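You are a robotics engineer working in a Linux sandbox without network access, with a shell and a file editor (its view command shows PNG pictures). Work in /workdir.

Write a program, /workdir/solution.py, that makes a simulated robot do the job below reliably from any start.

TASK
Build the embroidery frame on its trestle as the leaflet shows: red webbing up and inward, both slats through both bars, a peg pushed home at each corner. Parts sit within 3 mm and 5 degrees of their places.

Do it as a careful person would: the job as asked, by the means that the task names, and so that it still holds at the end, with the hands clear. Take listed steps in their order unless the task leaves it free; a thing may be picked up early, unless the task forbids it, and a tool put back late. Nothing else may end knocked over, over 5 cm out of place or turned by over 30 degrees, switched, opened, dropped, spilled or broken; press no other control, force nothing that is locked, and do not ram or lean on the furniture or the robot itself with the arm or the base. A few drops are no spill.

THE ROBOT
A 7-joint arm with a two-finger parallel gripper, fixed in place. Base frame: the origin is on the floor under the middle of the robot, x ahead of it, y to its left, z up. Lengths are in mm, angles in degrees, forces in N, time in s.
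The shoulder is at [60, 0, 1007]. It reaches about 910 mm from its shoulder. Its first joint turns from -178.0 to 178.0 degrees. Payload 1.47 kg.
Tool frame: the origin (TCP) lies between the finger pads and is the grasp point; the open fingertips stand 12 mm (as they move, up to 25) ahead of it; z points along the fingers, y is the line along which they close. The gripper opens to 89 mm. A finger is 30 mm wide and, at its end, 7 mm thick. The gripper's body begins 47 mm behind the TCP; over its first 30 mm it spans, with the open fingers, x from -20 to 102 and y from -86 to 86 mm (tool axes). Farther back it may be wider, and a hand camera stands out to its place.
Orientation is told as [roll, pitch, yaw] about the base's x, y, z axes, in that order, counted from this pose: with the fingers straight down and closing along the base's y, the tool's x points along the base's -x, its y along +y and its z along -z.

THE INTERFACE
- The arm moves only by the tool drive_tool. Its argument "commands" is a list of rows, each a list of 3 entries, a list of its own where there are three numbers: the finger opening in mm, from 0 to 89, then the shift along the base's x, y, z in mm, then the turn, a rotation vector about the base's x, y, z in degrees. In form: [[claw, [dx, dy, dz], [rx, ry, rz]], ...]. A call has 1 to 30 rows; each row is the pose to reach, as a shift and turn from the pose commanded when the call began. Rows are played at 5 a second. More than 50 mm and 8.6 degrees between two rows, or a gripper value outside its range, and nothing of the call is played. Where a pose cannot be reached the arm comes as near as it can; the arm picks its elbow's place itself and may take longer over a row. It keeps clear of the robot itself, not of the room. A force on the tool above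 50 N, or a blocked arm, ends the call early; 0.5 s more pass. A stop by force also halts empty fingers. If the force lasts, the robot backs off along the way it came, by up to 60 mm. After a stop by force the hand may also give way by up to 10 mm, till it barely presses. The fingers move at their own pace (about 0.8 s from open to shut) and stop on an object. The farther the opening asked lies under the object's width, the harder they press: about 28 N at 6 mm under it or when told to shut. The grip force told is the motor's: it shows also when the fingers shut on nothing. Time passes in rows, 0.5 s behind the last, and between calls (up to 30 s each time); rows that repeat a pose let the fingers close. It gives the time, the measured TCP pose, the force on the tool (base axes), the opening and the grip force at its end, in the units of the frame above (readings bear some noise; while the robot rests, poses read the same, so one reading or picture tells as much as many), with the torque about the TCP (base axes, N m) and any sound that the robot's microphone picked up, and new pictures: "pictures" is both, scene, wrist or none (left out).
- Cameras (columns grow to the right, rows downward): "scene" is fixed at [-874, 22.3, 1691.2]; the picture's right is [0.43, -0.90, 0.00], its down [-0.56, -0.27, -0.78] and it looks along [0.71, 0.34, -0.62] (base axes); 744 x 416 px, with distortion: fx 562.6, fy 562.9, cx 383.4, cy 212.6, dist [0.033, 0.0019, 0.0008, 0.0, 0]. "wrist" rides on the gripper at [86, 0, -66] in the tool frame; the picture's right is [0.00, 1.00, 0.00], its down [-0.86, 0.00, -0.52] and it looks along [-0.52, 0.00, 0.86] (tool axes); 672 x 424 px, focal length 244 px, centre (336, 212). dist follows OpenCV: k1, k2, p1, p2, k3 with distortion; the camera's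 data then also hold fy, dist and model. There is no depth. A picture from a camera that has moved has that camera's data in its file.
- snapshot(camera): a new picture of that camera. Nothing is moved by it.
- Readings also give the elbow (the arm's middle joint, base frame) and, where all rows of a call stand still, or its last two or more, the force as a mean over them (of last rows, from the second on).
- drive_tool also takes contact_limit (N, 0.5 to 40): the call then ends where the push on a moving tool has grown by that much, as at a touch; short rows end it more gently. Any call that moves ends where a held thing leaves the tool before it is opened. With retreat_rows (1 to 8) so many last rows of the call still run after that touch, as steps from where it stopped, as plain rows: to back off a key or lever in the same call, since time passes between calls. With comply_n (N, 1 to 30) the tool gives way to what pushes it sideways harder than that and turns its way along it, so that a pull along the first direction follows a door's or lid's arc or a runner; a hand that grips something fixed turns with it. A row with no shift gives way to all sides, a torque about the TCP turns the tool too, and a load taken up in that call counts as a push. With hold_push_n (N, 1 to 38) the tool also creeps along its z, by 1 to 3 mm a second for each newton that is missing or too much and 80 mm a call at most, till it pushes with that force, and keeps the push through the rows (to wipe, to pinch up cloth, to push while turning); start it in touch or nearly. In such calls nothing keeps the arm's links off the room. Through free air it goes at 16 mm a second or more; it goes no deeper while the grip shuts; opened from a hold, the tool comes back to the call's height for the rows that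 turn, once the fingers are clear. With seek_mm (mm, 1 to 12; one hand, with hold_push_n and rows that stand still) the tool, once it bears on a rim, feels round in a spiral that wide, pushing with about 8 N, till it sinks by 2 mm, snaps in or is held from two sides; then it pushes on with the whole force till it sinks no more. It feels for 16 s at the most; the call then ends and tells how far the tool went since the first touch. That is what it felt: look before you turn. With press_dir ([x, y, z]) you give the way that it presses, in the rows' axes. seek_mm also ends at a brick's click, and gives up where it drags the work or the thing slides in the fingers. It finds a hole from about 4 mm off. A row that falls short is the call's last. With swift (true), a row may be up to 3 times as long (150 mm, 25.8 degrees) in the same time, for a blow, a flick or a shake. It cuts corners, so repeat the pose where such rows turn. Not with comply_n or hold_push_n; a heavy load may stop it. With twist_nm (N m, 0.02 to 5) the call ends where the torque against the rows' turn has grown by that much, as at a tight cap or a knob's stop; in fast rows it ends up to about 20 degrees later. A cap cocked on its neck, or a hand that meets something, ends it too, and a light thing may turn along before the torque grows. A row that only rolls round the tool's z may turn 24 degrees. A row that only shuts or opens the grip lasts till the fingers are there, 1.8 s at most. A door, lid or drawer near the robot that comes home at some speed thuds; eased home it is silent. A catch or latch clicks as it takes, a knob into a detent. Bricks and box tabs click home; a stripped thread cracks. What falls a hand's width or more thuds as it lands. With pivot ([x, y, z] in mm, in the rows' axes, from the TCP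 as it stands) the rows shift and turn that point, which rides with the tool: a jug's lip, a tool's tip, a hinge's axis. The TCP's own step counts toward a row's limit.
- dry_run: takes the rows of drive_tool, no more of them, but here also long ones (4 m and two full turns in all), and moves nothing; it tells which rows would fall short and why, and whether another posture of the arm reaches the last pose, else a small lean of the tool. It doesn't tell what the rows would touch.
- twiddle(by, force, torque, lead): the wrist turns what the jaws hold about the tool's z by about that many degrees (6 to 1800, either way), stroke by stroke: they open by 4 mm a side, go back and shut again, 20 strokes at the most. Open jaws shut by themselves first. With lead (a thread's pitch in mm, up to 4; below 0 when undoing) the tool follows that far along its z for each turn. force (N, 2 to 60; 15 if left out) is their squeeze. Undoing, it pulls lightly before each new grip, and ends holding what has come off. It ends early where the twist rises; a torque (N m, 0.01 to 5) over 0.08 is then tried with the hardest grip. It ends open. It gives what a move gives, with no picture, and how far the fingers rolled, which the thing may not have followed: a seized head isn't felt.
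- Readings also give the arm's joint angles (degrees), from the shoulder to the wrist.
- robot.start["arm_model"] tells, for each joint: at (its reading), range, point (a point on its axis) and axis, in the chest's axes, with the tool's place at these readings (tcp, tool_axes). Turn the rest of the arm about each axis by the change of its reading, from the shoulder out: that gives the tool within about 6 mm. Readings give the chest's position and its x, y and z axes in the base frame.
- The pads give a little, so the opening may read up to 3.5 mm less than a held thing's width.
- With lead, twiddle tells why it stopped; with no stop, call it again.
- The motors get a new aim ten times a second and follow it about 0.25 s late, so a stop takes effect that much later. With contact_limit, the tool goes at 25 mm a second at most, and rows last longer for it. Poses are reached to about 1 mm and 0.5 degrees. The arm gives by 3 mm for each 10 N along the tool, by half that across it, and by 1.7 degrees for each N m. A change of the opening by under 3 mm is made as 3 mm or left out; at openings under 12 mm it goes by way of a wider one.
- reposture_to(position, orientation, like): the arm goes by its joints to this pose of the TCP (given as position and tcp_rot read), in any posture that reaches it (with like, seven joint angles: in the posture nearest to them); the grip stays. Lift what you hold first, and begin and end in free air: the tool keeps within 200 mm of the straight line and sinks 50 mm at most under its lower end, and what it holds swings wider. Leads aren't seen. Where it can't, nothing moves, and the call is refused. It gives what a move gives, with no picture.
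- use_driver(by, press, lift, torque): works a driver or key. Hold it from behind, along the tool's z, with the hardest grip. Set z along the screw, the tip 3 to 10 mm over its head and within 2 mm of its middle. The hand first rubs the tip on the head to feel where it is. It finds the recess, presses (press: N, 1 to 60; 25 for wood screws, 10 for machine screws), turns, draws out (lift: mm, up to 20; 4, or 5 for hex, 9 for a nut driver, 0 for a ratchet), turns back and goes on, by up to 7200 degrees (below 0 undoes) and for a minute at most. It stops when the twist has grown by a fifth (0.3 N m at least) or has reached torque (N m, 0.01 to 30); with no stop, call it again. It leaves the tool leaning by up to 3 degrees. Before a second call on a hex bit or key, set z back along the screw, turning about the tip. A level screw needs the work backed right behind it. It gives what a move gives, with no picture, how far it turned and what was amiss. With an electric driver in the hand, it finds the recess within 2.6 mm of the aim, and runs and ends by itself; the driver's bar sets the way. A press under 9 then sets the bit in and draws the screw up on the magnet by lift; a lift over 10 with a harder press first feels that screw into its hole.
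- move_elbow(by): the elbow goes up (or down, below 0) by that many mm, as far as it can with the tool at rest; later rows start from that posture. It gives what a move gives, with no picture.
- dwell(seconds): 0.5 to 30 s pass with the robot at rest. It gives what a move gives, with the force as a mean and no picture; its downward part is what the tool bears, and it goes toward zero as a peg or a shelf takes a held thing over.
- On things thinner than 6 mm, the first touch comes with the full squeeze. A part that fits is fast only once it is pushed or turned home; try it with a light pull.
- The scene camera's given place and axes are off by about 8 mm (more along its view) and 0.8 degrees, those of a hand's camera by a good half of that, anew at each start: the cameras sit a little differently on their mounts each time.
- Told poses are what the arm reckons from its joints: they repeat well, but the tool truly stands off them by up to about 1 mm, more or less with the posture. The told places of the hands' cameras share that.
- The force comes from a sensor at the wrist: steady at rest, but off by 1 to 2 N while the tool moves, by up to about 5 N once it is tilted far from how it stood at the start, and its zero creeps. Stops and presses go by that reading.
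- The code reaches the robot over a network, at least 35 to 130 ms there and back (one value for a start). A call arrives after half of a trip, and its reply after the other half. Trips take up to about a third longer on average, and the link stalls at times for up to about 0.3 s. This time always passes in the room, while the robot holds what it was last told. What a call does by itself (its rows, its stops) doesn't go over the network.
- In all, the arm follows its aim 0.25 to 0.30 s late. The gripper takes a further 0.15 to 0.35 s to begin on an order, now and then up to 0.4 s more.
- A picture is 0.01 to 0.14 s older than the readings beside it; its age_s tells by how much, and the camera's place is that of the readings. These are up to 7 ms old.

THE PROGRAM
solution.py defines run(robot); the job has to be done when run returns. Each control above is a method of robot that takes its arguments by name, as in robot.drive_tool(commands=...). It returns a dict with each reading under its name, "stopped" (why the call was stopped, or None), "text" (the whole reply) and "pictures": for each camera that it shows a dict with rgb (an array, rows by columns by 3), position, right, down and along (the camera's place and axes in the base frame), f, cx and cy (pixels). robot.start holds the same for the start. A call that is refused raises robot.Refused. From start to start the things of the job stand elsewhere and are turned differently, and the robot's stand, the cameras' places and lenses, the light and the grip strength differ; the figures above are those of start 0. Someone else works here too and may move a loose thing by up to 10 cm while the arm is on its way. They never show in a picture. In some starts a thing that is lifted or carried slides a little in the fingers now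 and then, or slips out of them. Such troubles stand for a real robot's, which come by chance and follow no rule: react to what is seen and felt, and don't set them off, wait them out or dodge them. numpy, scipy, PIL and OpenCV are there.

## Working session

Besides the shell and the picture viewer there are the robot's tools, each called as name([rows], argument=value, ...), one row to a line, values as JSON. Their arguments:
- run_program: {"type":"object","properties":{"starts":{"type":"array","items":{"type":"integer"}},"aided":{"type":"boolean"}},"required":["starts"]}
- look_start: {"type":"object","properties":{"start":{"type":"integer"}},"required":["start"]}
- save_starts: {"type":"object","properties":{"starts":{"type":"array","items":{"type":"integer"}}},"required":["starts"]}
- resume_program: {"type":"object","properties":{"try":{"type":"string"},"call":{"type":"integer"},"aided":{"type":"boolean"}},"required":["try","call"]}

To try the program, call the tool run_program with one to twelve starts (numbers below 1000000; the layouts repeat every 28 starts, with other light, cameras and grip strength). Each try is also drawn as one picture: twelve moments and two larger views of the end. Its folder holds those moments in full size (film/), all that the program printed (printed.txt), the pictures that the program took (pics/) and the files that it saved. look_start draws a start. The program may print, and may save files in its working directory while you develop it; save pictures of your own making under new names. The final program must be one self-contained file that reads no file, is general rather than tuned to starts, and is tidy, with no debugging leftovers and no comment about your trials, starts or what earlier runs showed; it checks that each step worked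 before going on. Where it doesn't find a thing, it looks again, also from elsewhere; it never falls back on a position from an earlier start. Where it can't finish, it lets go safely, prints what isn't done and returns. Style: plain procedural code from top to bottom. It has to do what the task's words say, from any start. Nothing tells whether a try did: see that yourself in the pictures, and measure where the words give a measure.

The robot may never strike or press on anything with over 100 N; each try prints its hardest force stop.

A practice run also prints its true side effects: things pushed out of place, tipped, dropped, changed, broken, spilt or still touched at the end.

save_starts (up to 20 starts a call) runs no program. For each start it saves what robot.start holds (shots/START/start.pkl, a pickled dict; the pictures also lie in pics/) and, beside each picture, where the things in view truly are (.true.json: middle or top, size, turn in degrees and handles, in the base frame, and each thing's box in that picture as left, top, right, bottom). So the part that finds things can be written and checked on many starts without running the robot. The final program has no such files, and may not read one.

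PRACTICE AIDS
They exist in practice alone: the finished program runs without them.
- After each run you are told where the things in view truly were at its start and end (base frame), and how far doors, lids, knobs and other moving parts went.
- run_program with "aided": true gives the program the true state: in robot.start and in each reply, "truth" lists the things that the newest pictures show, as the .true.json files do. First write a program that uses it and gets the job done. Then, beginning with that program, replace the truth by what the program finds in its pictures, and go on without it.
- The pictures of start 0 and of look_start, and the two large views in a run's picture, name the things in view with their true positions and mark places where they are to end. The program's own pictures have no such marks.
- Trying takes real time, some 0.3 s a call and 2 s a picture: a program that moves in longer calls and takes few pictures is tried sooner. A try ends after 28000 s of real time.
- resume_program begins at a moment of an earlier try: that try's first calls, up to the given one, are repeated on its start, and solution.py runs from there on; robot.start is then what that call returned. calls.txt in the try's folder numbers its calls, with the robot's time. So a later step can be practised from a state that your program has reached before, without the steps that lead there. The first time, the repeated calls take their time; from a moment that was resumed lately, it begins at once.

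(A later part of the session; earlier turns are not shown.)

```bash
cd /workdir && wc -l src/* && cat mk.sh
```

```text
  157 src/a_geom.py
  260 src/b_see.py
  234 src/c_arm.py
  250 src/d_find.py
  131 src/e_hold.py
   86 src/f_bars.py
  159 src/g_slats.py
  264 src/h_pegs.py
   87 src/y_run.py
  103 src/z_debug.py
 1731 total
#!/bin/bash
# mk.sh [final]: builds solution.py
cd /workdir
if [ "$1" = final ]; then cat src/[a-y]_*.py > solution.py; else cat src/[a-z]_*.py > solution.py; fi
python3 -m py_compile solution.py && wc -l solution.py
```

```bash
cd /workdir && cat src/h_pegs.py
```

```text
# ---------------------------------------------------------------- the pegs

PEG_POINT = (0, 0, -42)


def peg_place(corner, out=0.0, yaw=0.0):
    """A peg's pose in the trestle's frame, when it stands out by so much from being home."""
    return shift(BAR_X * corner[0], SLAT_Y * corner[1], LEVEL + BAR_HALF + PEG_HEAD / 2 + out) @ turn(z=yaw)


def low_grasp(point, under, yaw, tilt, width, aside=0.0, roll=0.0):
    """The tool with a point between its pads, near their low corner, and its fingertips so far under the point."""
    low_corner = np.sign(tilt) * max(0, 15 - 3.2 / max(1e-3, np.sin(np.radians(abs(tilt)))))
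    T = tool_pose(point, yaw, tilt) @ turn(x=roll) @ shift(x=low_corner + aside)
    lowest = min(apply(T, corners)[:, 2].min() for corners, _, _ in fingers(width)[:2])
    return T @ shift(z=(max(S["frame"][2, 3] + 0.3, point[2] - under) - lowest) / T[2, 2])


def peg_grasps(P):
    """Ways to grip a peg, the best first: (fault, tool pose, width, whether it can go straight to its hole).

    A lying peg is gripped across its head, from end to end or across its shaft.
    """
    if upright(P):
        return [(tilt / 20, tool_pose(P[:3, 3], yaw, tilt) @ shift(z=6 - finger_tip(15)), 15, True)
                for tilt in (0, 15, 28) for yaw in range(0, 360, 30)]
    back, (head, middle, shaft) = heading(P[:3, 2]), apply(P, np.outer([0, -17, -31], UP))
    level = abs(P[2, 2]) < 0.12
    under = 10 if level and head[2] < S["frame"][2, 3] + 10 else 6.5
    grasps = [(abs(tilt + 20) / 10, low_grasp(head, under, back, tilt, 15), 15, P[2, 2] > -0.12)
              for tilt in (-18, -25, -10)]
    stances = [(tilt, 0) for tilt in (-20, 0, 12, 22, 30, 36, 45, 54)] + [(0, -1), (0, 1), (8, -0.7)]
    for yaw, (tilt, side) in itertools.product((back, back + 180), stances):
        fault = 4 + abs(tilt) / 30 + abs(side) / 2
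        for skew in (0, -20, 20, -40, 40, -55, 55):
            for extra, point, width, aside in ((0, head, 15, 11), (1.5, shaft, 6, 7)):
                T = low_grasp(point, under, yaw + skew, tilt, width, aside * side)
                grasps.append((fault + extra + abs(skew) / 6, T, width, False))
        for skew in (0, -10, 10) if level else ():
            T = low_grasp(middle, under, yaw + 90 + skew, tilt, 50, (9.5 - abs(skew) / 4) * side)
            grasps.append((fault + 1 + abs(skew) / 10, T, 50, False))
    return sorted(grasps, key=lambda grasp: grasp[0])


def plan_peg(P, now=None):
    """The fault of the best way to grip a peg at pose P, and that way if there is one.

    The peg may still lie elsewhere now.
    """
    room = np.vstack([above_table(obstacles(but=P if now is None else now)), blocks([(P, PEG)])])
    best, plan = 28, None
    for fault, T, width, direct in peg_grasps(P):
        if fault < best:
            plans = [(fault + abs(12 - spare) / 6 + crowding(T, width + spare, room, 3) + tried_before(T),
                      [T, shift(z=HOVER) @ T], (inv(P) @ T, width + spare, width, direct)) for spare in (12, 7, 22)]
            best, plan = easiest(plans, best, plan)
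    return best, plan


def triangulate_peg(view, P):
    """The pose of a peg that may lean or lie on other things, from this picture and one from the side."""
    pixel, table = project(view, P, [[0, 0, 0]]), S["frame"][2, 3]
    heads = [on_plane(view, pixel, table + z)[0] for z in np.arange(7.5, 105, 4)]
    inward = S["frame"][:3, 3] - heads[5]
    views = [view, look_from(heads[5] + turn(z=heading(inward))[:3, 0] * 70 + [0, 0, 180])]
    P, share = fit(views, showing("peg", P), P, peg_leeway(P), reach=4, covers=covering("peg", P))
    if share < 0.75:
        poses = peg_poses(heads, range(-90, 50, 15))
        possible = (poses @ [*PEG_POINT, 1])[:, 2] > table - 4
        T = likeliest_peg(views, poses[possible])
        T, better = fit(views, showing("peg", T), T, [4, 4, 4, 8, 8, 0.01], reach=6)
        P = T if better > max(0.45, share) else P
    return P


def inspect_peg(P):
    """The peg near pose P as seen from close above it."""
    set_claw(89)
    view = look_from(P[:3, 3] + [0, 0, 190])
    for i, old in enumerate(S["loose"]["block"]):
        T, share = fit([view], BLOCK, old, [3, 3, 0.5, 0.1, 0.1, 2])
        S["loose"]["block"][i] = T if share > 0.6 else old
    seen = sorted(find_pegs(view), key=lambda T: apart(T, P)[0])
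    S["loose"]["peg"] = seen + [T for T in S["loose"]["peg"] if apart(T, P)[0] > 1
                                and all(apart(T, other)[0] > 14 for other in seen)]
    if not seen:
        raise Mishap("the peg is no longer where it was")
    P, share = fit([view], showing("peg", seen[0]), seen[0], peg_leeway(seen[0]), reach=4)
    if share < 0.7 or on_trestle(P) or any(apart(P, T)[0] < 40 for T in S["failed"]):
        P = triangulate_peg(view, P)
    S["loose"]["peg"][0] = P
    return P


def plan_rake(P):
    """Where the shut fingers begin and end to push a peg along its length, and where that leaves the peg."""
    room, plans = above_table(obstacles(but=P)), []
    stances = [(180, 0, 0), (180, 15, 0), (180, 30, 0), (0, 0, 0), (0, -15, 0)]
    stances += [(yaw, 0, roll) for yaw in (0, 180) for roll in (-28, 28)]
    for (way, rear), distance in itertools.product(((1, -42), (-1, 8)), (40, 70, 110)):
        toward = heading(way * P[:3, 2])
        forward = turn(z=toward)[:3, 0]
        goal = shift(*forward * distance) @ P
        swept = blocks([(shift(*forward * along) @ P, PEG) for along in np.linspace(0, distance, 5)])
        if clearance(swept, room) < -3 or (inv(S["frame"]) @ goal)[1, 3] < -150:
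            continue
        then = distance / 40 + plan_peg(goal, P)[0]
        for (yaw, tilt, roll), aside in itertools.product(stances, range(-9, 10, 3)):
            point = apply(P, [0, 0, rear]) + apply(turn(z=toward), [-22, aside, 0])
            start = low_grasp(point, 5.5, toward + yaw, tilt, 0, roll=roll)
            poses = [shift(*forward * along) @ start for along in np.linspace(0, distance + abs(rear) + 5, 4)]
            fault = max(crowding(T, 0, room, 2) for T in poses) + tried_before(start)
            if fault < 20:
                plans.append((then + fault + abs(tilt + roll) / 30 + abs(aside) / 6, [start, poses[-1]],
                              (start, poses[-1], goal)))
    plan = easiest(plans)[1]
    if plan is None:
        raise Mishap("a peg is out of reach")
    return plan


def rake_peg(P):
    """Pushes a peg that is too hemmed in to be gripped to a better place."""
    start, end, goal = plan_rake(P)
    S["failed"].append(start)
    set_claw(0)
    travel(shift(z=HOVER) @ start)
    move(start, limit=4, step=3)
    if apart(S["tool"], start)[0] > 3.5:
        raise Mishap("the fingers met something beside the peg")
    move(end, limit=5, step=5)
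    withdraw(0)
    S["loose"]["peg"] = [goal if T is P else T for T in S["loose"]["peg"]]
    return goal


def free_peg():
    """Draws the held peg out sideways, if something is in the way of lifting it."""
    T, held = held_pose(), S["held"]
    if held["width"] < 16.5:
        # In so narrow a grip, a peg that was taken askew has swung square to the fingers.
        pivot = shift(*apply(T, [0, 0, -31 if held["width"] < 10 else 0]))
        skew = (heading(S["tool"][:3, 1]) - heading(T[:3, 2])) % 180 - 90
        held["pose"] = inv(S["tool"]) @ pivot @ turn(z=skew) @ inv(pivot) @ T
    room, ways = above_table(obstacles()), []
    for run, yaw in itertools.product((0, 15, 30, 50), range(0, 360, 20)):
        way = turn(z=yaw)[:3, 0] * run + 2 * UP
        poses = [shift(*way / 2) @ S["tool"]] + [shift(*way + z * UP) @ S["tool"] for z in range(0, 70, 10)]
        ways.append((run / 25 + max(0, 2 - hand_clearance(poses, room).min()), way))
    move(shift(*min(ways, key=lambda way: way[0])[1]) @ S["tool"], limit=5, step=4)


def plan_corner():
    """Which corner the held peg goes to, from which side, and how deep the fingers let it in."""
    room, own, plans = obstacles(), hand(S["gap"] + 10), []
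    for corner, yaw in itertools.product(PEG_NAMES, range(0, 360, 15)):
        if PEG_NAMES[corner] not in S["built"]:
            for out in (8, 12, 16, 19, 22):
                T = carrying(S["frame"] @ peg_place(corner, out, yaw))
                if clearance(T @ own, room) > 1:
                    fault = out / 8 + 5 * (clearance(T @ own[:len(HAND)], room) < 15) - corner[1]
                    plans.append((fault, [T, shift(z=65) @ T], (corner, yaw, out)))
                    break
    plan = easiest(plans)[1]
    if plan is None:
        raise Mishap("the peg can't reach a corner in this grip")
    return plan


def hole_seen(view, corner, covers):
    """The trestle's pose as the bar at this corner shows it in the picture."""
    place = bar_place(corner[0])
    others = [thing for name, thing in S["built"].items() if name in PEG_NAMES.values()]
    T, share = fit([view], BAR, S["frame"] @ place, [1.5, 1.5, 0.4, 0.1, 0.1, 0.2], reach=6, covers=others + covers)
    return T @ inv(place) if share > 0.5 else S["frame"]


def insert_peg(corner, yaw, out):
    """Puts the held peg's point into the hole at a corner and lowers it as far as the fingers allow."""
    beside = S["frame"] @ shift(y=20 * corner[1])  # here the point shows against plain wood
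    hole = (S["frame"] @ peg_place(corner, -PEG_HEAD / 2), [(rings([(5, 0)]), None, None)])
    travel(carrying(beside @ peg_place(corner, 85, yaw)))
    for x, y in ((0, 0), (0, 0), (1.5, 0), (-1.5, 0), (0, 1.5), (0, -1.5)):
        move(carrying(beside @ peg_place(corner, 46, yaw)))
        measure_held(look(), [2, 0.7, 2, 1.5, 6, 0.01])
        S["begun"].add(PEG_NAMES[corner])
        bring(S["frame"] @ peg_place(corner, 43, yaw), PEG_POINT)
        view = look()
        T = measure_held(view, [1, 0.5, 1, 1, 1, 0.01], [hole])
        frame = hole_seen(view, corner, [(T, PEG)])
        bring(frame @ shift(x, y) @ peg_place(corner, 38, yaw), PEG_POINT)
        move(shift(z=out - 38) @ S["tool"], limit=10, step=1.2)
        height = (inv(frame @ peg_place(corner)) @ held_pose())[2, 3]
        if height < 26:
            return withdraw(27)
        rise(46 - height)
    raise Mishap("the peg doesn't find its hole")


def see_peg(view, corner):
    """How far the peg at a corner stands out from being home; infinity if there is none."""
    fits = [fit([view], PEG[:1], S["frame"] @ peg_place(corner, out), [1, 1, 3, 1, 1, 0.01], reach=4)
            for out in (0, 6, 12, 18, 24)]
    T, share = max(fits, key=lambda result: result[1])
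    return (inv(S["frame"] @ peg_place(corner)) @ T)[2, 3] if share > 0.55 else np.inf


def press_peg(corner):
    """Pushes the peg at a corner home with the shut fingers."""
    name, top = PEG_NAMES[corner], apply(S["frame"] @ peg_place(corner), [0, 0, PEG_HEAD / 2])
    room, plans = obstacles(), []
    for yaw, tilt in itertools.product(range(0, 360, 30), (0, 8, 16)):
        T = tool_pose(top, yaw, tilt) @ shift(z=-finger_tip(0))
        plans.append((tilt / 4 + crowding(T, 0, room, 12), [T], T))
    T = easiest(plans)[1]
    if T is None:
        raise Mishap("the %s is out of reach" % name)
    set_claw(0)
    travel(shift(z=70) @ T)
    move(shift(z=45) @ T)
    out = see_peg(look(), corner)
    for _ in range(3):
        if out > 30:
            S["begun"].discard(name)
            raise Mishap("the %s isn't in its hole" % name)
        move(shift(z=out + 5) @ T)
        move(shift(z=-24) @ T, limit=30, step=1.5)
        felt = S["tool"][2, 3] - T[2, 3]
        move(shift(z=45) @ T)
        out = see_peg(look(), corner)
        if felt < 1.5 and out < 2:
            rise(50)
            return mark_built(name, peg_place(corner), PEG)
    raise Mishap("the %s doesn't go home" % name)


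def fit_peg():
    """Takes the handiest peg to a corner; one that is awkward to grip is first laid on a better place."""
    for corner, name in PEG_NAMES.items():
        if name in S["begun"]:
            return press_peg(corner)
    P = min(survey("peg"), key=lambda T: plan_peg(T)[0] - urgency(T))
    for _ in range(3):
        P = inspect_peg(P)
        plan = plan_peg(P)[1]
        if plan is None:
            P = rake_peg(P)
            continue
        grasp, gap, width, direct = plan
        pick("peg", P, grasp, gap, width, peg_leeway(P))
        if not upright(P):
            free_peg()
        rise(max(30, S["frame"][2, 3] + 115 - S["tool"][2, 3]))
        if direct and S["gap"] < 16.5:
            # The peg is round, so its y may be taken as the line along which the fingers close.
            held, spin = S["held"], turn(z=heading(S["held"]["pose"][1]) - 90)
            held["pose"], held["from"] = held["pose"] @ spin, held["from"] @ spin
            corner, yaw, out = plan_corner()
            insert_peg(corner, yaw, out)
            return press_peg(corner)
        P = lay_aside([(0, turn(x=90), 0)], lambda P: peg_grasps(P)[0][1])
        S["loose"]["peg"].append(P)
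```

```bash
cd /workdir && cat src/e_hold.py
```

```text
# ---------------------------------------------------------------- holding things

HOVER = 85.0  # how high over a grasp the hand comes and goes


def crowding(T, gap, room, wanted):
    """A fault for the hand that comes down to pose T; it grows as the hand has less room than wanted."""
    own = T @ hand(gap)
    free = clearance(np.vstack([own, shift(z=30) @ own[len(HAND):]]), room)
    return 8 * max(0.0, 1 - free / wanted) ** 2 + (20 if free < 0 else 0)


def tried_before(T):
    """A fault for a grasp that has failed already."""
    return 3.0 * sum(distance < 10 and angle < 8 for distance, angle in (apart(T, old) for old in S["failed"]))


def on_trestle(P):
    x, y, _ = (inv(S["frame"]) @ P)[:3, 3]
    return abs(x) < 175 and abs(y) < 170


def urgency(P):
    """A bonus for a part that has fallen onto the trestle or onto other things."""
    return 8 * on_trestle(P) + (0 if P[2, 3] < S["frame"][2, 3] + 18 else 3)


def covering(kind, P):
    """The things that may hide some of this loose part from above, as (pose, shape)."""
    if kind == "slat" or P[2, 3] < S["frame"][2, 3] + 18:
        return list(S["built"].values()) + [(T, BLOCK) for T in S["loose"]["block"]]
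    return []


def pick(kind, P, grasp, gap, width, leeway):
    """Takes the part at pose P, with the tool at the pose grasp in the part's frame."""
    expected, shape, covers = P, showing(kind, P), covering(kind, P)
    set_claw(gap)
    S["failed"].append(P @ grasp)
    travel(shift(z=HOVER) @ P @ grasp)
    for height in (33, 0):
        view = look()
        if len(outline(view, P, shape, hidden(view, covers))[0]) > 16:
            P, share = fit([view], shape, P, leeway, reach=10 if height else 6, covers=covers)
            if share < 0.5:
                raise Mishap("the %s is no longer where it was" % kind)
        T = shift(z=height) @ P @ grasp
        move(T, limit=4, step=5 if height else 3)
        if apart(S["tool"], T)[0] > (5 if kind == "slat" else 3.5):
            raise Mishap("the fingers met something above the %s" % kind)
    set_claw(0)
    if not -3.5 < S["gap"] - width < (7 if kind == "peg" else 1.5):
        raise Mishap("the %s isn't between the fingers" % kind)
    S["failed"].pop()
    pose = inv(S["tool"]) @ P
    pose[1, 3] = inv(grasp)[1, 3]
    S["held"] = {"kind": kind, "shape": SHAPES[kind], "pose": pose, "width": S["gap"], "from": P}
    S["loose"][kind] = [T for T in S["loose"][kind] if apart(T, expected)[0] > 1]


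def held_pose():
    return S["tool"] @ S["held"]["pose"]


def measure_held(view, leeway, covers=()):
    """Sees how the held part sits in the fingers now; it may have slid, swung or rolled."""
    held, pad = S["held"], shift(z=finger_tip(S["gap"]) - 8)
    swing = 12 if held["kind"] == "peg" else 4
    rolls = (0, -8, 8, -16, 16) if held["kind"] == "bar" else (0,)
    guesses = [view["tool"] @ shift(x, 0, z) @ pad @ turn(roll, angle) @ inv(pad) @ held["pose"]
               for x in (0, -7, 7) for angle in (0, -swing, swing) for z in (0, 4) for roll in rolls]
    T, share = best_fit([view], held["shape"], guesses, leeway, 0.88, reach=10, covers=covers)
    if share < 0.35:
        raise Mishap("the %s has shifted in the fingers" % held["kind"])
    held["pose"] = inv(view["tool"]) @ T
    return T


def carrying(T):
    """The tool's pose when the held part has pose T."""
    return T @ inv(S["held"]["pose"])


def bring(T, point=(0, 0, 0)):
    """Brings the held part to pose T, with this point of it placed most exactly."""
    move(carrying(T))
    miss = apply(T, point) - apply(held_pose(), point)
    if np.linalg.norm(miss) > 0.6:
        move(shift(*miss) @ S["tool"])


def frame_seen(view, covers=()):
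    """The trestle's pose as this picture shows it."""
    T, share = fit([view], TRESTLE, S["frame"], [0.7, 0.7, 0.3, 0.02, 0.02, 0.15], reach=4,
                   covers=list(S["built"].values()) + list(covers))
    return T if share > 0.5 else S["frame"]


def set_down(P):
    """Lays the held part down with pose P and takes the hand away."""
    travel(carrying(shift(z=70) @ P))
    move(carrying(shift(z=15) @ P), limit=4, step=5)
    move(carrying(shift(z=-1) @ P), limit=3, step=1.5)
    withdraw(S["gap"] + 7)


def lay_aside(ways, regrip=None):
    """Lays the held part down on a free place to the right of the trestle, and gives its pose there.

    Each way is (fault, a pose that tells how the part is turned, its height over
    the table). regrip gives, for a pose of the part, the grasp that is to follow.
    """
    shape, room, plans = S["held"]["shape"], above_table(obstacles()), []
    corners = np.vstack([corners for corners, _, _ in shape])
    for (fault, lying, height), x, y, yaw in itertools.product(
            ways, range(160, 340, 30), range(-100, 101, 50), range(0, 360, 30)):
        P = shift(x, y) @ turn(z=yaw) @ turn(*rotvec(lying))
        spread = apply(P, corners)
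        P = S["frame"] @ shift(z=height - spread[:, 2].min()) @ P
        free = clearance(blocks([(P, shape)]), room) if abs(spread[:, 1]).max() < 168 else 0
        if free > 12:
            poses = [carrying(P)] + ([regrip(P)] if regrip else [])
            plans.append((fault + max(0, 35 - free) / 5 + abs(y) / 100 + apart(P, held_pose())[1] / 90
                          + sum(crowding(T, S["gap"] + 10, room, 10) for T in poses), poses, P))
    P = easiest(plans)[1]
    if P is None:
        raise Mishap("there is no room to lay the %s down" % S["held"]["kind"])
    set_down(P)
    return P
```

```bash
cd /workdir && cat src/a_geom.py src/b_see.py
```

```text
"""Builds the embroidery frame on its trestle: two bars, two slats, four pegs.

Parts are found by fitting their outlines in the hand camera's pictures. Poses
are 4x4 matrices; lengths are in mm and angles in degrees.
"""
import itertools

import cv2
import numpy as np
from scipy.spatial import ConvexHull
from scipy.spatial.transform import Rotation

S = {}  # what is known about the robot and the room during a run


# ---------------------------------------------------------------- poses

def shift(x=0.0, y=0.0, z=0.0):
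    T = np.eye(4)
    T[:3, 3] = x, y, z
    return T


def turn(x=0.0, y=0.0, z=0.0):
    T = np.eye(4)
    T[:3, :3] = Rotation.from_rotvec([x, y, z], degrees=True).as_matrix()
    return T


def inv(T):
    return np.linalg.inv(T)


def apply(T, points):
    return np.asarray(points, float) @ T[:3, :3].T + T[:3, 3]


def rotvec(R):
    return Rotation.from_matrix(R[:3, :3]).as_rotvec(degrees=True)


def heading(v):
    return np.degrees(np.arctan2(v[1], v[0]))


def apart(A, B):
    """Distance and angle between two poses."""
    return np.linalg.norm(A[:3, 3] - B[:3, 3]), np.linalg.norm(rotvec(inv(A) @ B))


DOWN = turn(y=180)  # the tool with its fingers straight down


# ---------------------------------------------------------------- shapes

def box(xs, ys, zs):
    return np.array(list(itertools.product(xs, ys, zs)), float)


def rings(profile, x=0.0, y=0.0):
    """Circles about a line along z, one for each (radius, height)."""
    a = np.linspace(0, 2 * np.pi, 24, endpoint=False)
    return np.array([[x + r * np.cos(t), y + r * np.sin(t), z] for r, z in profile for t in a])


# A shape is a list of convex pieces: (corners, colour key, facing). The key
# weighs red, green and blue so that the piece reads higher than what is around
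# it. A mark on a surface has the direction it faces; a solid piece has None.
WOOD, DARK, BRIGHT, HOLE, RED, TEAL = np.array(
    [[1, 0, -1], [.3, -.3, -.7], [0, .3, .5], [-1, 0, 1], [1, -1.3, .3], [-2.4, 1.2, .75]], np.float32)
UP = np.array([0, 0, 1.0])
SIDES = (-1, 1)

BAR_X, SLAT_Y = 110.0, 100.0  # the corners, from the trestle's middle
SEAT, BAR_HALF = 34.0, 14.0  # the pockets' floor over the table; half a bar's thickness
LEVEL = SEAT + BAR_HALF  # the bars' and slats' middle over the table
PEG_HEAD, PEG_SHAFT = 16.0, 34.0

BAR_NAMES = {-1: "left bar", 1: "right bar"}
SLAT_NAMES = {-1: "near slat", 1: "far slat"}
PEG_NAMES = {(-1, -1): "near left peg", (1, -1): "near right peg", (-1, 1): "far left peg", (1, 1): "far right peg"}

TRESTLE = (
    [(box((-134.6, 134.6), (128 * j, 158 * j), (0, SEAT)), DARK, None) for j in SIDES]
    + [(box((87.5 * i, 132.6 * i), (128 * j, 158.3 * j), (SEAT, 44)), DARK, None)
       for i in SIDES for j in SIDES]
    + [(box((48 * i, 72 * i), (-130, 130), (0, 12)), DARK, None) for i in SIDES]
    + [(rings([(4.5, 13.3)], 60 * i, 70 * j), BRIGHT, UP) for i in SIDES for j in SIDES])
BAR = (
    [(box((-14, 14), (-150, 150), (-14, 14)), WOOD, None),
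     (box((-4, 23), (-80, 80), (14, 15)), RED, None)]
    + [(rings([(3.4, 14 * k)], 0, SLAT_Y * j), HOLE, UP * k) for j in SIDES for k in SIDES]
    + [(box([14 * i], SLAT_Y * j + np.array([-12.5, 12.5]), (-4, 4)), HOLE, np.array([i, 0, 0]))
       for i in SIDES for j in SIDES])
SLAT = (
    [(np.vstack([box((-144, 144), (-12, 12), (-3.5, 3.5)),
                 box((-150, 150), (-9, 9), (-1.5, 1.5))]), WOOD, None)]
    + [(rings([(3.4, 3.5)], x * i), HOLE, UP) for x in (50, 80, 110) for i in SIDES])
BLOCK = [(box((-25, 25), (-90, 90), (-15, 15)), DARK, None)]
TABLE = [(box((-1500, 1500), (-1500, 1500), (-100, 0)), None, None)]
LEAFLET = [(box((-210, 210), (0, 12), (0, 300)), None, None)]
# A peg's origin is the middle of its head; z runs from its point to its head.
PEG = [(rings([(4, 8), (7.3, 4.5), (7.3, -8)]), TEAL, None),
       (rings([(2.9, -8), (2.9, -37), (1, -42)]), TEAL, None)]
SHAPES = {"bar": BAR, "slat": SLAT, "peg": PEG, "block": BLOCK}


def upright(T):
    return T[2, 2] > 0.8


def showing(kind, T):
    """The pieces that show of a part with pose T: a standing peg has its shaft in a hole."""
    return PEG[:1] if kind == "peg" and upright(T) else SHAPES[kind]


def finger_tip(gap):
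    """How far the fingertips stand ahead of the TCP at this opening."""
    return np.interp(gap, [0, 15, 30, 45, 60, 75, 89], [24.3, 24.6, 24.3, 23, 20.6, 17, 12])


# A finger's stretches, from its tip back: half its width, its thickness, and where the stretch begins and ends.
FINGER = [(15, 7.5, 0, 12), (15, 10, 12, 24), (15, 14, 24, 45), (19, 20, 43, 95), (13, 29, 45, 53), (13, 42, 53, 95)]


def fingers(gap):
    """Both fingers as a shape in the tool frame."""
    tip, half = finger_tip(gap), gap / 2
    return [(box((-x, x), (half * j, (half + thick) * j), (tip - back, tip - front)), None, None)
            for x, thick, front, back in FINGER for j in SIDES]


PALM = [(box((-20, 38), (-32, 32), (-70, -46)), None, None)]  # as far as it shows in the hand's pictures
# The rest of the hand in the tool frame: camera, palm, body and wrist.
HAND = [(box(*ranges), None, None) for ranges in [
    ((60, 102), (-62, 62), (-90, -47)), ((-20, 70), (-35, 35), (-90, -47)),
    ((-40, 40), (-60, 60), (-150, -77)), ((-46, 46), (-46, 46), (-295, -150))]]


def blocks(things):
    """The boxes round all pieces of things, a list of (pose, shape).

    Each box is a matrix that maps the cube from -1 to 1 onto it.
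    """
    return np.array([T @ shift(*(corners.min(0) + corners.max(0)) / 2) @ np.diag([*np.ptp(corners, axis=0) / 2, 1])
                     for T, shape in things for corners, _, facing in shape if facing is None])


def clearance(first, second):
    """The least gap between two sets of boxes; below zero where they overlap."""
    a, b = np.broadcast_arrays(first[:, None, :3].swapaxes(2, 3), second[None, :, :3].swapaxes(2, 3))
    sides = np.concatenate([a[:, :, :3], b[:, :, :3]], 2)
    crossed = np.cross(a[:, :, :3, None], b[:, :, None, :3]).reshape(*a.shape[:2], 9, 3)
    axes = np.concatenate([sides, crossed + 1e-6], 2)
    axes /= np.linalg.norm(axes, axis=3, keepdims=True)
    between = abs(axes @ (a - b)[:, :, 3, :, None])[..., 0]
    return (between - abs(axes @ sides.swapaxes(2, 3)).sum(3)).max(2).min()


# ---------------------------------------------------------------- pictures

def make_view(picture, tool=None, gap=0.0):
    """A picture with its colours scaled so that the table reads grey."""
    rgb = picture["rgb"].astype(np.float32)
    pixels = cv2.resize(rgb, None, fx=0.125, fy=0.125, interpolation=cv2.INTER_AREA).reshape(-1, 3)
    grey = pixels[(np.ptp(pixels, axis=1) < 0.2 * pixels.mean(1))
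                  & (pixels.mean(1) > 0.5 * np.percentile(pixels.mean(1), 70))]
    told = shift(*picture["position"])
    told[:3, :3] = Rotation.from_matrix(
        np.array([picture["right"], picture["down"], picture["along"]]).T).as_matrix()
    return {"rgb": rgb / np.median(grey if len(grey) else pixels, axis=0), "told": told,
            "f": picture["f"], "centre": np.array([picture["cx"], picture["cy"]]) - 0.5,
            "tool": tool, "gap": gap}


def camera(view):
    return view["told"] if view["tool"] is None else view["told"] @ S["mount"]


def project(view, T, points):
    """Where points given in the frame T show in the picture."""
    c = apply(inv(camera(view)) @ T, points)
    return c[..., :2] / np.maximum(c[..., 2:], 1.0) * view["f"] + view["centre"]


def on_plane(view, pixels, z):
    """The points at height z that these pixels show."""
    C = camera(view)
    rays = np.c_[(pixels - view["centre"]) / view["f"], np.ones(len(pixels))] @ C[:3, :3].T
    return C[:3, 3] + rays * ((z - C[2, 3]) / np.minimum(rays[:, 2:], -1e-3))


def sample(image, pixels, outside=0.0):
    pixels = pixels.astype(np.float32)
    return cv2.remap(image, pixels[..., 0], pixels[..., 1], cv2.INTER_LINEAR,
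                     borderMode=cv2.BORDER_CONSTANT, borderValue=outside)


def paint(mask, view, T, corners):
    """Marks in the mask where a convex piece shows."""
    c = apply(inv(camera(view)) @ T, corners)
    front, back = c[c[:, 2] > 10][:, None], c[c[:, 2] <= 10]
    cuts = back + (front - back) * (10 - back[:, 2:]) / (front - back)[..., 2:]
    c = np.vstack([front[:, 0], cuts.reshape(-1, 3)])
    if len(c):
        pixels = np.round(c[:, :2] / c[:, 2:] * view["f"] + view["centre"])
        cv2.fillConvexPoly(mask, cv2.convexHull(pixels.astype(np.int32)), 1)


def hidden(view, covers=()):
    """The pixels hidden by the hand and by covers, a list of (pose, shape)."""
    mask = np.zeros(view["rgb"].shape[:2], np.uint8)
    own = [] if view["tool"] is None else [(view["tool"], fingers(view["gap"]) + PALM)]
    for T, shape in own + list(covers):
        for corners, _, _ in shape:
            paint(mask, view, T, corners)
    mask[[0, -1]] = mask[:, [0, -1]] = 1
    return cv2.dilate(mask, np.ones((5, 5), np.uint8))


def colours(view):
    """Masks of the pixels that have each material's colour."""
    if "colours" not in view:
        r, g, b = cv2.split(cv2.GaussianBlur(view["rgb"], (0, 0), 0.8) + 0.02)
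        red = r > 2.2 * g
        wood = (r > 1.22 * b) & (r > 1.04 * g) & (r - b > 0.07) & ~red
        view["colours"] = {
            "red": red & (r > 0.3), "pale": wood & (g > 0.65), "dark": wood & (g < 0.75),
            "part": red & (r > 0.3) | wood & (g > 0.5),
            "teal": (g > 1.3 * r) & (b > 1.2 * r) & (b > 0.8 * g) & (b < 1.35 * g) & (g - r > 0.05),
            "paper": (r > 1.03 * b) & (b > 0.85) & ~wood}
    return view["colours"]


# ---------------------------------------------------------------- finding things

def confirmed(view, colour, T, points):
    """For each of the points in the frame T: 1 if it shows in this colour, -1 if not, 0 if the hand hides it."""
    if "hand" not in view:
        view["hand"] = hidden(view)
    votes = (2 * colours(view)[colour].astype(np.float32) - 1) * (view["hand"] == 0)
    return sample(votes, project(view, T, points).reshape(-1, points.shape[-2], 2)).reshape(points.shape[:-1])


def search(view, frame, reach, layers, angles, count=1, cell=3.0, covers=()):
    """The best flat placements of a pattern within reach (x, y) of a frame.

    Each layer is (colour, height, rectangles); a rectangle is (x range, y range,
    weight). Gives (score, pose) pairs, best first; a perfect match scores 1.
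    """
    span = max(np.hypot(np.abs(xs).max(), np.abs(ys).max()) for _, _, rs in layers for xs, ys, _ in rs)
    k = int(span / cell) + 1
    nx, ny = int(reach[0] / cell), int(reach[1] / cell)
    x, y = np.meshgrid(np.arange(-nx - k, nx + k + 1) * cell, np.arange(-ny - k, ny + k + 1) * cell)
    seen = 1 - hidden(view, covers).astype(np.float32)
    maps = []
    for colour, z, _ in layers:
        pixels = project(view, frame, np.dstack([x, y, np.full_like(x, z)]))
        maps.append(sample((colours(view)[colour] - 0.3).astype(np.float32) * seen, pixels) + 0.3)
    u, v = np.meshgrid(np.arange(-k, k + 1) * cell, np.arange(-k, k + 1) * cell)
    best = np.full((2 * ny + 1, 2 * nx + 1), -1.0)
    best_angle = np.zeros_like(best)
    for angle in angles:
        c, s = np.cos(np.radians(angle)), np.sin(np.radians(angle))
        score = full = 0.0
        for image, (_, _, rectangles) in zip(maps, layers):
            kernel = np.zeros(u.shape, np.float32)
            for xs, ys, weight in rectangles:
                inside = np.minimum(np.ptp(xs) / 2 - abs(c * u + s * v - np.mean(xs)),
                                    np.ptp(ys) / 2 - abs(c * v - s * u - np.mean(ys)))
                kernel += weight * np.clip(inside / cell + 0.5, 0, 1)
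            score = score + cv2.matchTemplate(image, kernel, cv2.TM_CCORR)
            full += kernel[kernel > 0].sum()
        best_angle[score / full > best] = angle
        best = np.maximum(best, score / full)
    found = []
    x, y = x[k:-k, k:-k], y[k:-k, k:-k]
    xs, ys, _ = layers[0][2][0]
    for _ in range(count):
        i = np.unravel_index(best.argmax(), best.shape)
        T = shift(x[i], y[i]) @ turn(z=best_angle[i])
        found.append((best[i], frame @ T))
        local = apply(inv(T), np.dstack([x, y, 0 * x]))
        best[(abs(local[..., 0]) < 0.7 * np.ptp(xs)) & (abs(local[..., 1]) < 0.7 * np.ptp(ys))] = -1
    return found


def rim(corners, eye):
    """Evenly spread points on a convex piece's outline as seen from eye, and its direction at each."""
    hull = ConvexHull(corners)
    lit = hull.equations @ [*eye, 1] > 0
    face, k = np.nonzero(lit[:, None] & ~lit[hull.neighbors])
    if not len(face):
        return np.zeros((2, 0, 3))
    starts = corners[hull.simplices[face, (k + 1) % 3]]
    sides = corners[hull.simplices[face, (k + 2) % 3]] - starts
    lengths = np.linalg.norm(sides, axis=1)
    ends = np.cumsum(lengths)
    count = int(np.clip(ends[-1] / 2.5, 24, 260))
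    at = (np.arange(count) + 0.5) * ends[-1] / count
    i = np.searchsorted(ends, at)
    directions = sides[i] / lengths[i, None]
    return starts[i] + directions * (lengths[i] - ends[i] + at)[:, None], directions


def behind(points, eye, corners):
    """Which of the points a convex piece hides from the eye."""
    faces = ConvexHull(corners).equations
    start, end = faces @ [*eye, 1] + 0.3, points @ faces[:, :3].T + faces[:, 3] + 0.3
    crossing = start / (start - end + 1e-9)
    return np.where(end < start, crossing, 0).max(1) < np.where(end > start, crossing, 1).min(1).clip(None, 1)


def outline(view, T, shape, mask):
    """Points on a shape's visible outline, with their pixels, outward normals, keys, sizes and pieces."""
    to_camera = inv(camera(view)) @ T
    eye = inv(to_camera)[:3, 3]
    rows = [np.zeros((0, 12))]
    for piece, (corners, key, facing) in enumerate(shape):
        ray = eye - corners.mean(0)
        if facing is not None and ray @ facing < 0.3 * np.linalg.norm(ray):
            continue
        points, directions = rim(corners if facing is None else np.vstack([corners, corners - 0.01 * facing]), eye)
        ahead = apply(to_camera, points)[:, 2] > 30
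        if not ahead.any():
            continue
        points, directions = points[ahead], directions[ahead]
        pixels = project(view, T, points)
        along = project(view, T, points + 0.1 * directions) - pixels
        normals = along[:, ::-1] * [1, -1] / (np.linalg.norm(along, axis=1, keepdims=True) + 1e-9)
        inward = project(view, T, points + 0.01 * (corners.mean(0) - points)) - pixels
        normals *= -np.sign((normals * inward).sum(1))[:, None]
        blocked, keep = mask.copy(), np.ones(len(points), bool)
        for other, other_key, other_facing in shape:
            if other is not corners and facing is None and other_facing is None:
                if key is RED:
                    keep &= ~behind(points, eye, other)
                else:
                    paint(blocked, view, T, other)
        keep &= sample(blocked, (pixels + normals)[None], 1)[0] == 0
        size = 99 if facing is None else np.ptp(pixels, axis=0).min() / 2
        rows.append(np.c_[points, pixels, normals, np.tile([*key, size, piece], (len(points), 1))][keep])
    rows = np.vstack(rows)
    return rows[:, :3], rows[:, 3:5], rows[:, 5:7], rows[:, 7:10], rows[:, 10], rows[:, 11]


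def edges(view, pixels, normals, keys, reach):
    """How far along each normal the picture's edge lies, and how strong it is."""
    steps = np.arange(-reach - 1.5, reach + 1.6, 0.5)
    line = pixels[:, None] + normals[:, None] * steps[:, None]
    across = (normals[:, ::-1] * [1, -1])[:, None]
    rgb = sum(sample(view["rgb"], line + across * t) for t in (-1, 0, 1)) / 3
    profile = (rgb * keys[:, None]).sum(2) / (0.25 + 0.75 * rgb.mean((1, 2)))[:, None]
    slope = profile[:, :-4] + profile[:, 1:-3] - profile[:, 3:-1] - profile[:, 4:]
    steps = steps[2:-2]
    peak = (slope[:, 1:-1] >= slope[:, :-2]) & (slope[:, 1:-1] > slope[:, 2:])
    i = (slope[:, 1:-1] * peak * np.exp(-(steps[1:-1] / reach) ** 2)).argmax(1)
    n = np.arange(len(i))
    a, b, c = slope[n, i], slope[n, i + 1], slope[n, i + 2]
    return steps[i + 1] + 0.25 * (c - a) / np.maximum(2 * b - a - c, 1e-6), b * peak[n, i] / 2


def fit(views, shape, T, leeway, reach=6, covers=(), calibrate=False):
    """Moves a shape from the pose T until its outline lies on the pictures' edges.

    leeway tells how far it may plausibly be off, in its own frame: three shifts
    and three turns. With calibrate, the camera's mount is fitted as well. Gives
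    the pose and the share of the visible outline that was matched, with small
    pieces counting as much as large ones.
    """
    prior = np.r_[leeway, [10, 10, 10, 1, 1, 1] if calibrate else [1e-4] * 6, 0.3] ** -2.0
    moved, share = np.zeros(13), 0.0
    masks = [hidden(view, covers) for view in views]
    for width in [w for w in (16, 16, 10, 10, 6, 6, 4, 4, 3, 2, 2, 2) if w <= reach]:
        J, offset, strength, piece = [np.zeros((0, 13))], [], [], []
        for view, mask in zip(views, masks):
            points, pixels, normals, keys, size, pieces = outline(view, T, shape, mask)
            use = size > 0.6 * width
            if not use.any():
                continue
            points, pixels, normals = points[use], pixels[use], normals[use]
            d, s = edges(view, pixels, normals, keys[use], width)
            to_camera = inv(camera(view)) @ T
            c = apply(to_camera, points)
            g = np.c_[normals, -(normals * c[:, :2]).sum(1) / c[:, 2]] * view["f"] / c[:, 2:]
            h = g @ to_camera[:3, :3]
            J.append(np.c_[h, np.radians(np.cross(points, h)), -g, -np.radians(np.cross(c, g)), d * 0 + 1])
            offset += list(d - moved[12])
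            strength += list(s)
            piece += list(pieces[use])
        J, offset, strength, piece = np.vstack(J), np.array(offset), np.array(strength), np.array(piece, int)
        if len(J) < 12:
            return T, 0.0
        step = np.zeros(13)
        for scale in np.array([1, 0.5, 0.3, 0.2, 0.2]) * width:
            weight = np.clip((strength - 0.04) / 0.15, 0, 1) / (1 + ((offset - J @ step) / scale) ** 2) ** 2
            step = np.linalg.solve(J.T @ (J * weight[:, None]) + np.diag(prior),
                                   J.T @ (weight * offset) - prior * moved)
        moved += step
        T = T @ shift(*step[:3]) @ turn(*step[3:6])
        if calibrate:
            S["mount"] = S["mount"] @ shift(*step[6:9]) @ turn(*step[9:12])
        share = np.average((abs(offset - J @ step) < 1.2) & (strength > 0.05),
                           weights=1 / np.maximum(np.bincount(piece)[piece], 24))
    return T, share


def best_fit(views, shape, poses, leeway, enough=0.85, **options):
    """The fit from the first of these poses, unless it is poor and another does clearly better."""
    best = fit(views, shape, poses[0], leeway, **options)
    needed = best[1] + 0.08
    for T in poses[1:]:
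        if best[1] < enough:
            result = fit(views, shape, T, leeway, **options)
            if result[1] > needed:
                best, needed = result, result[1]
    return best
```

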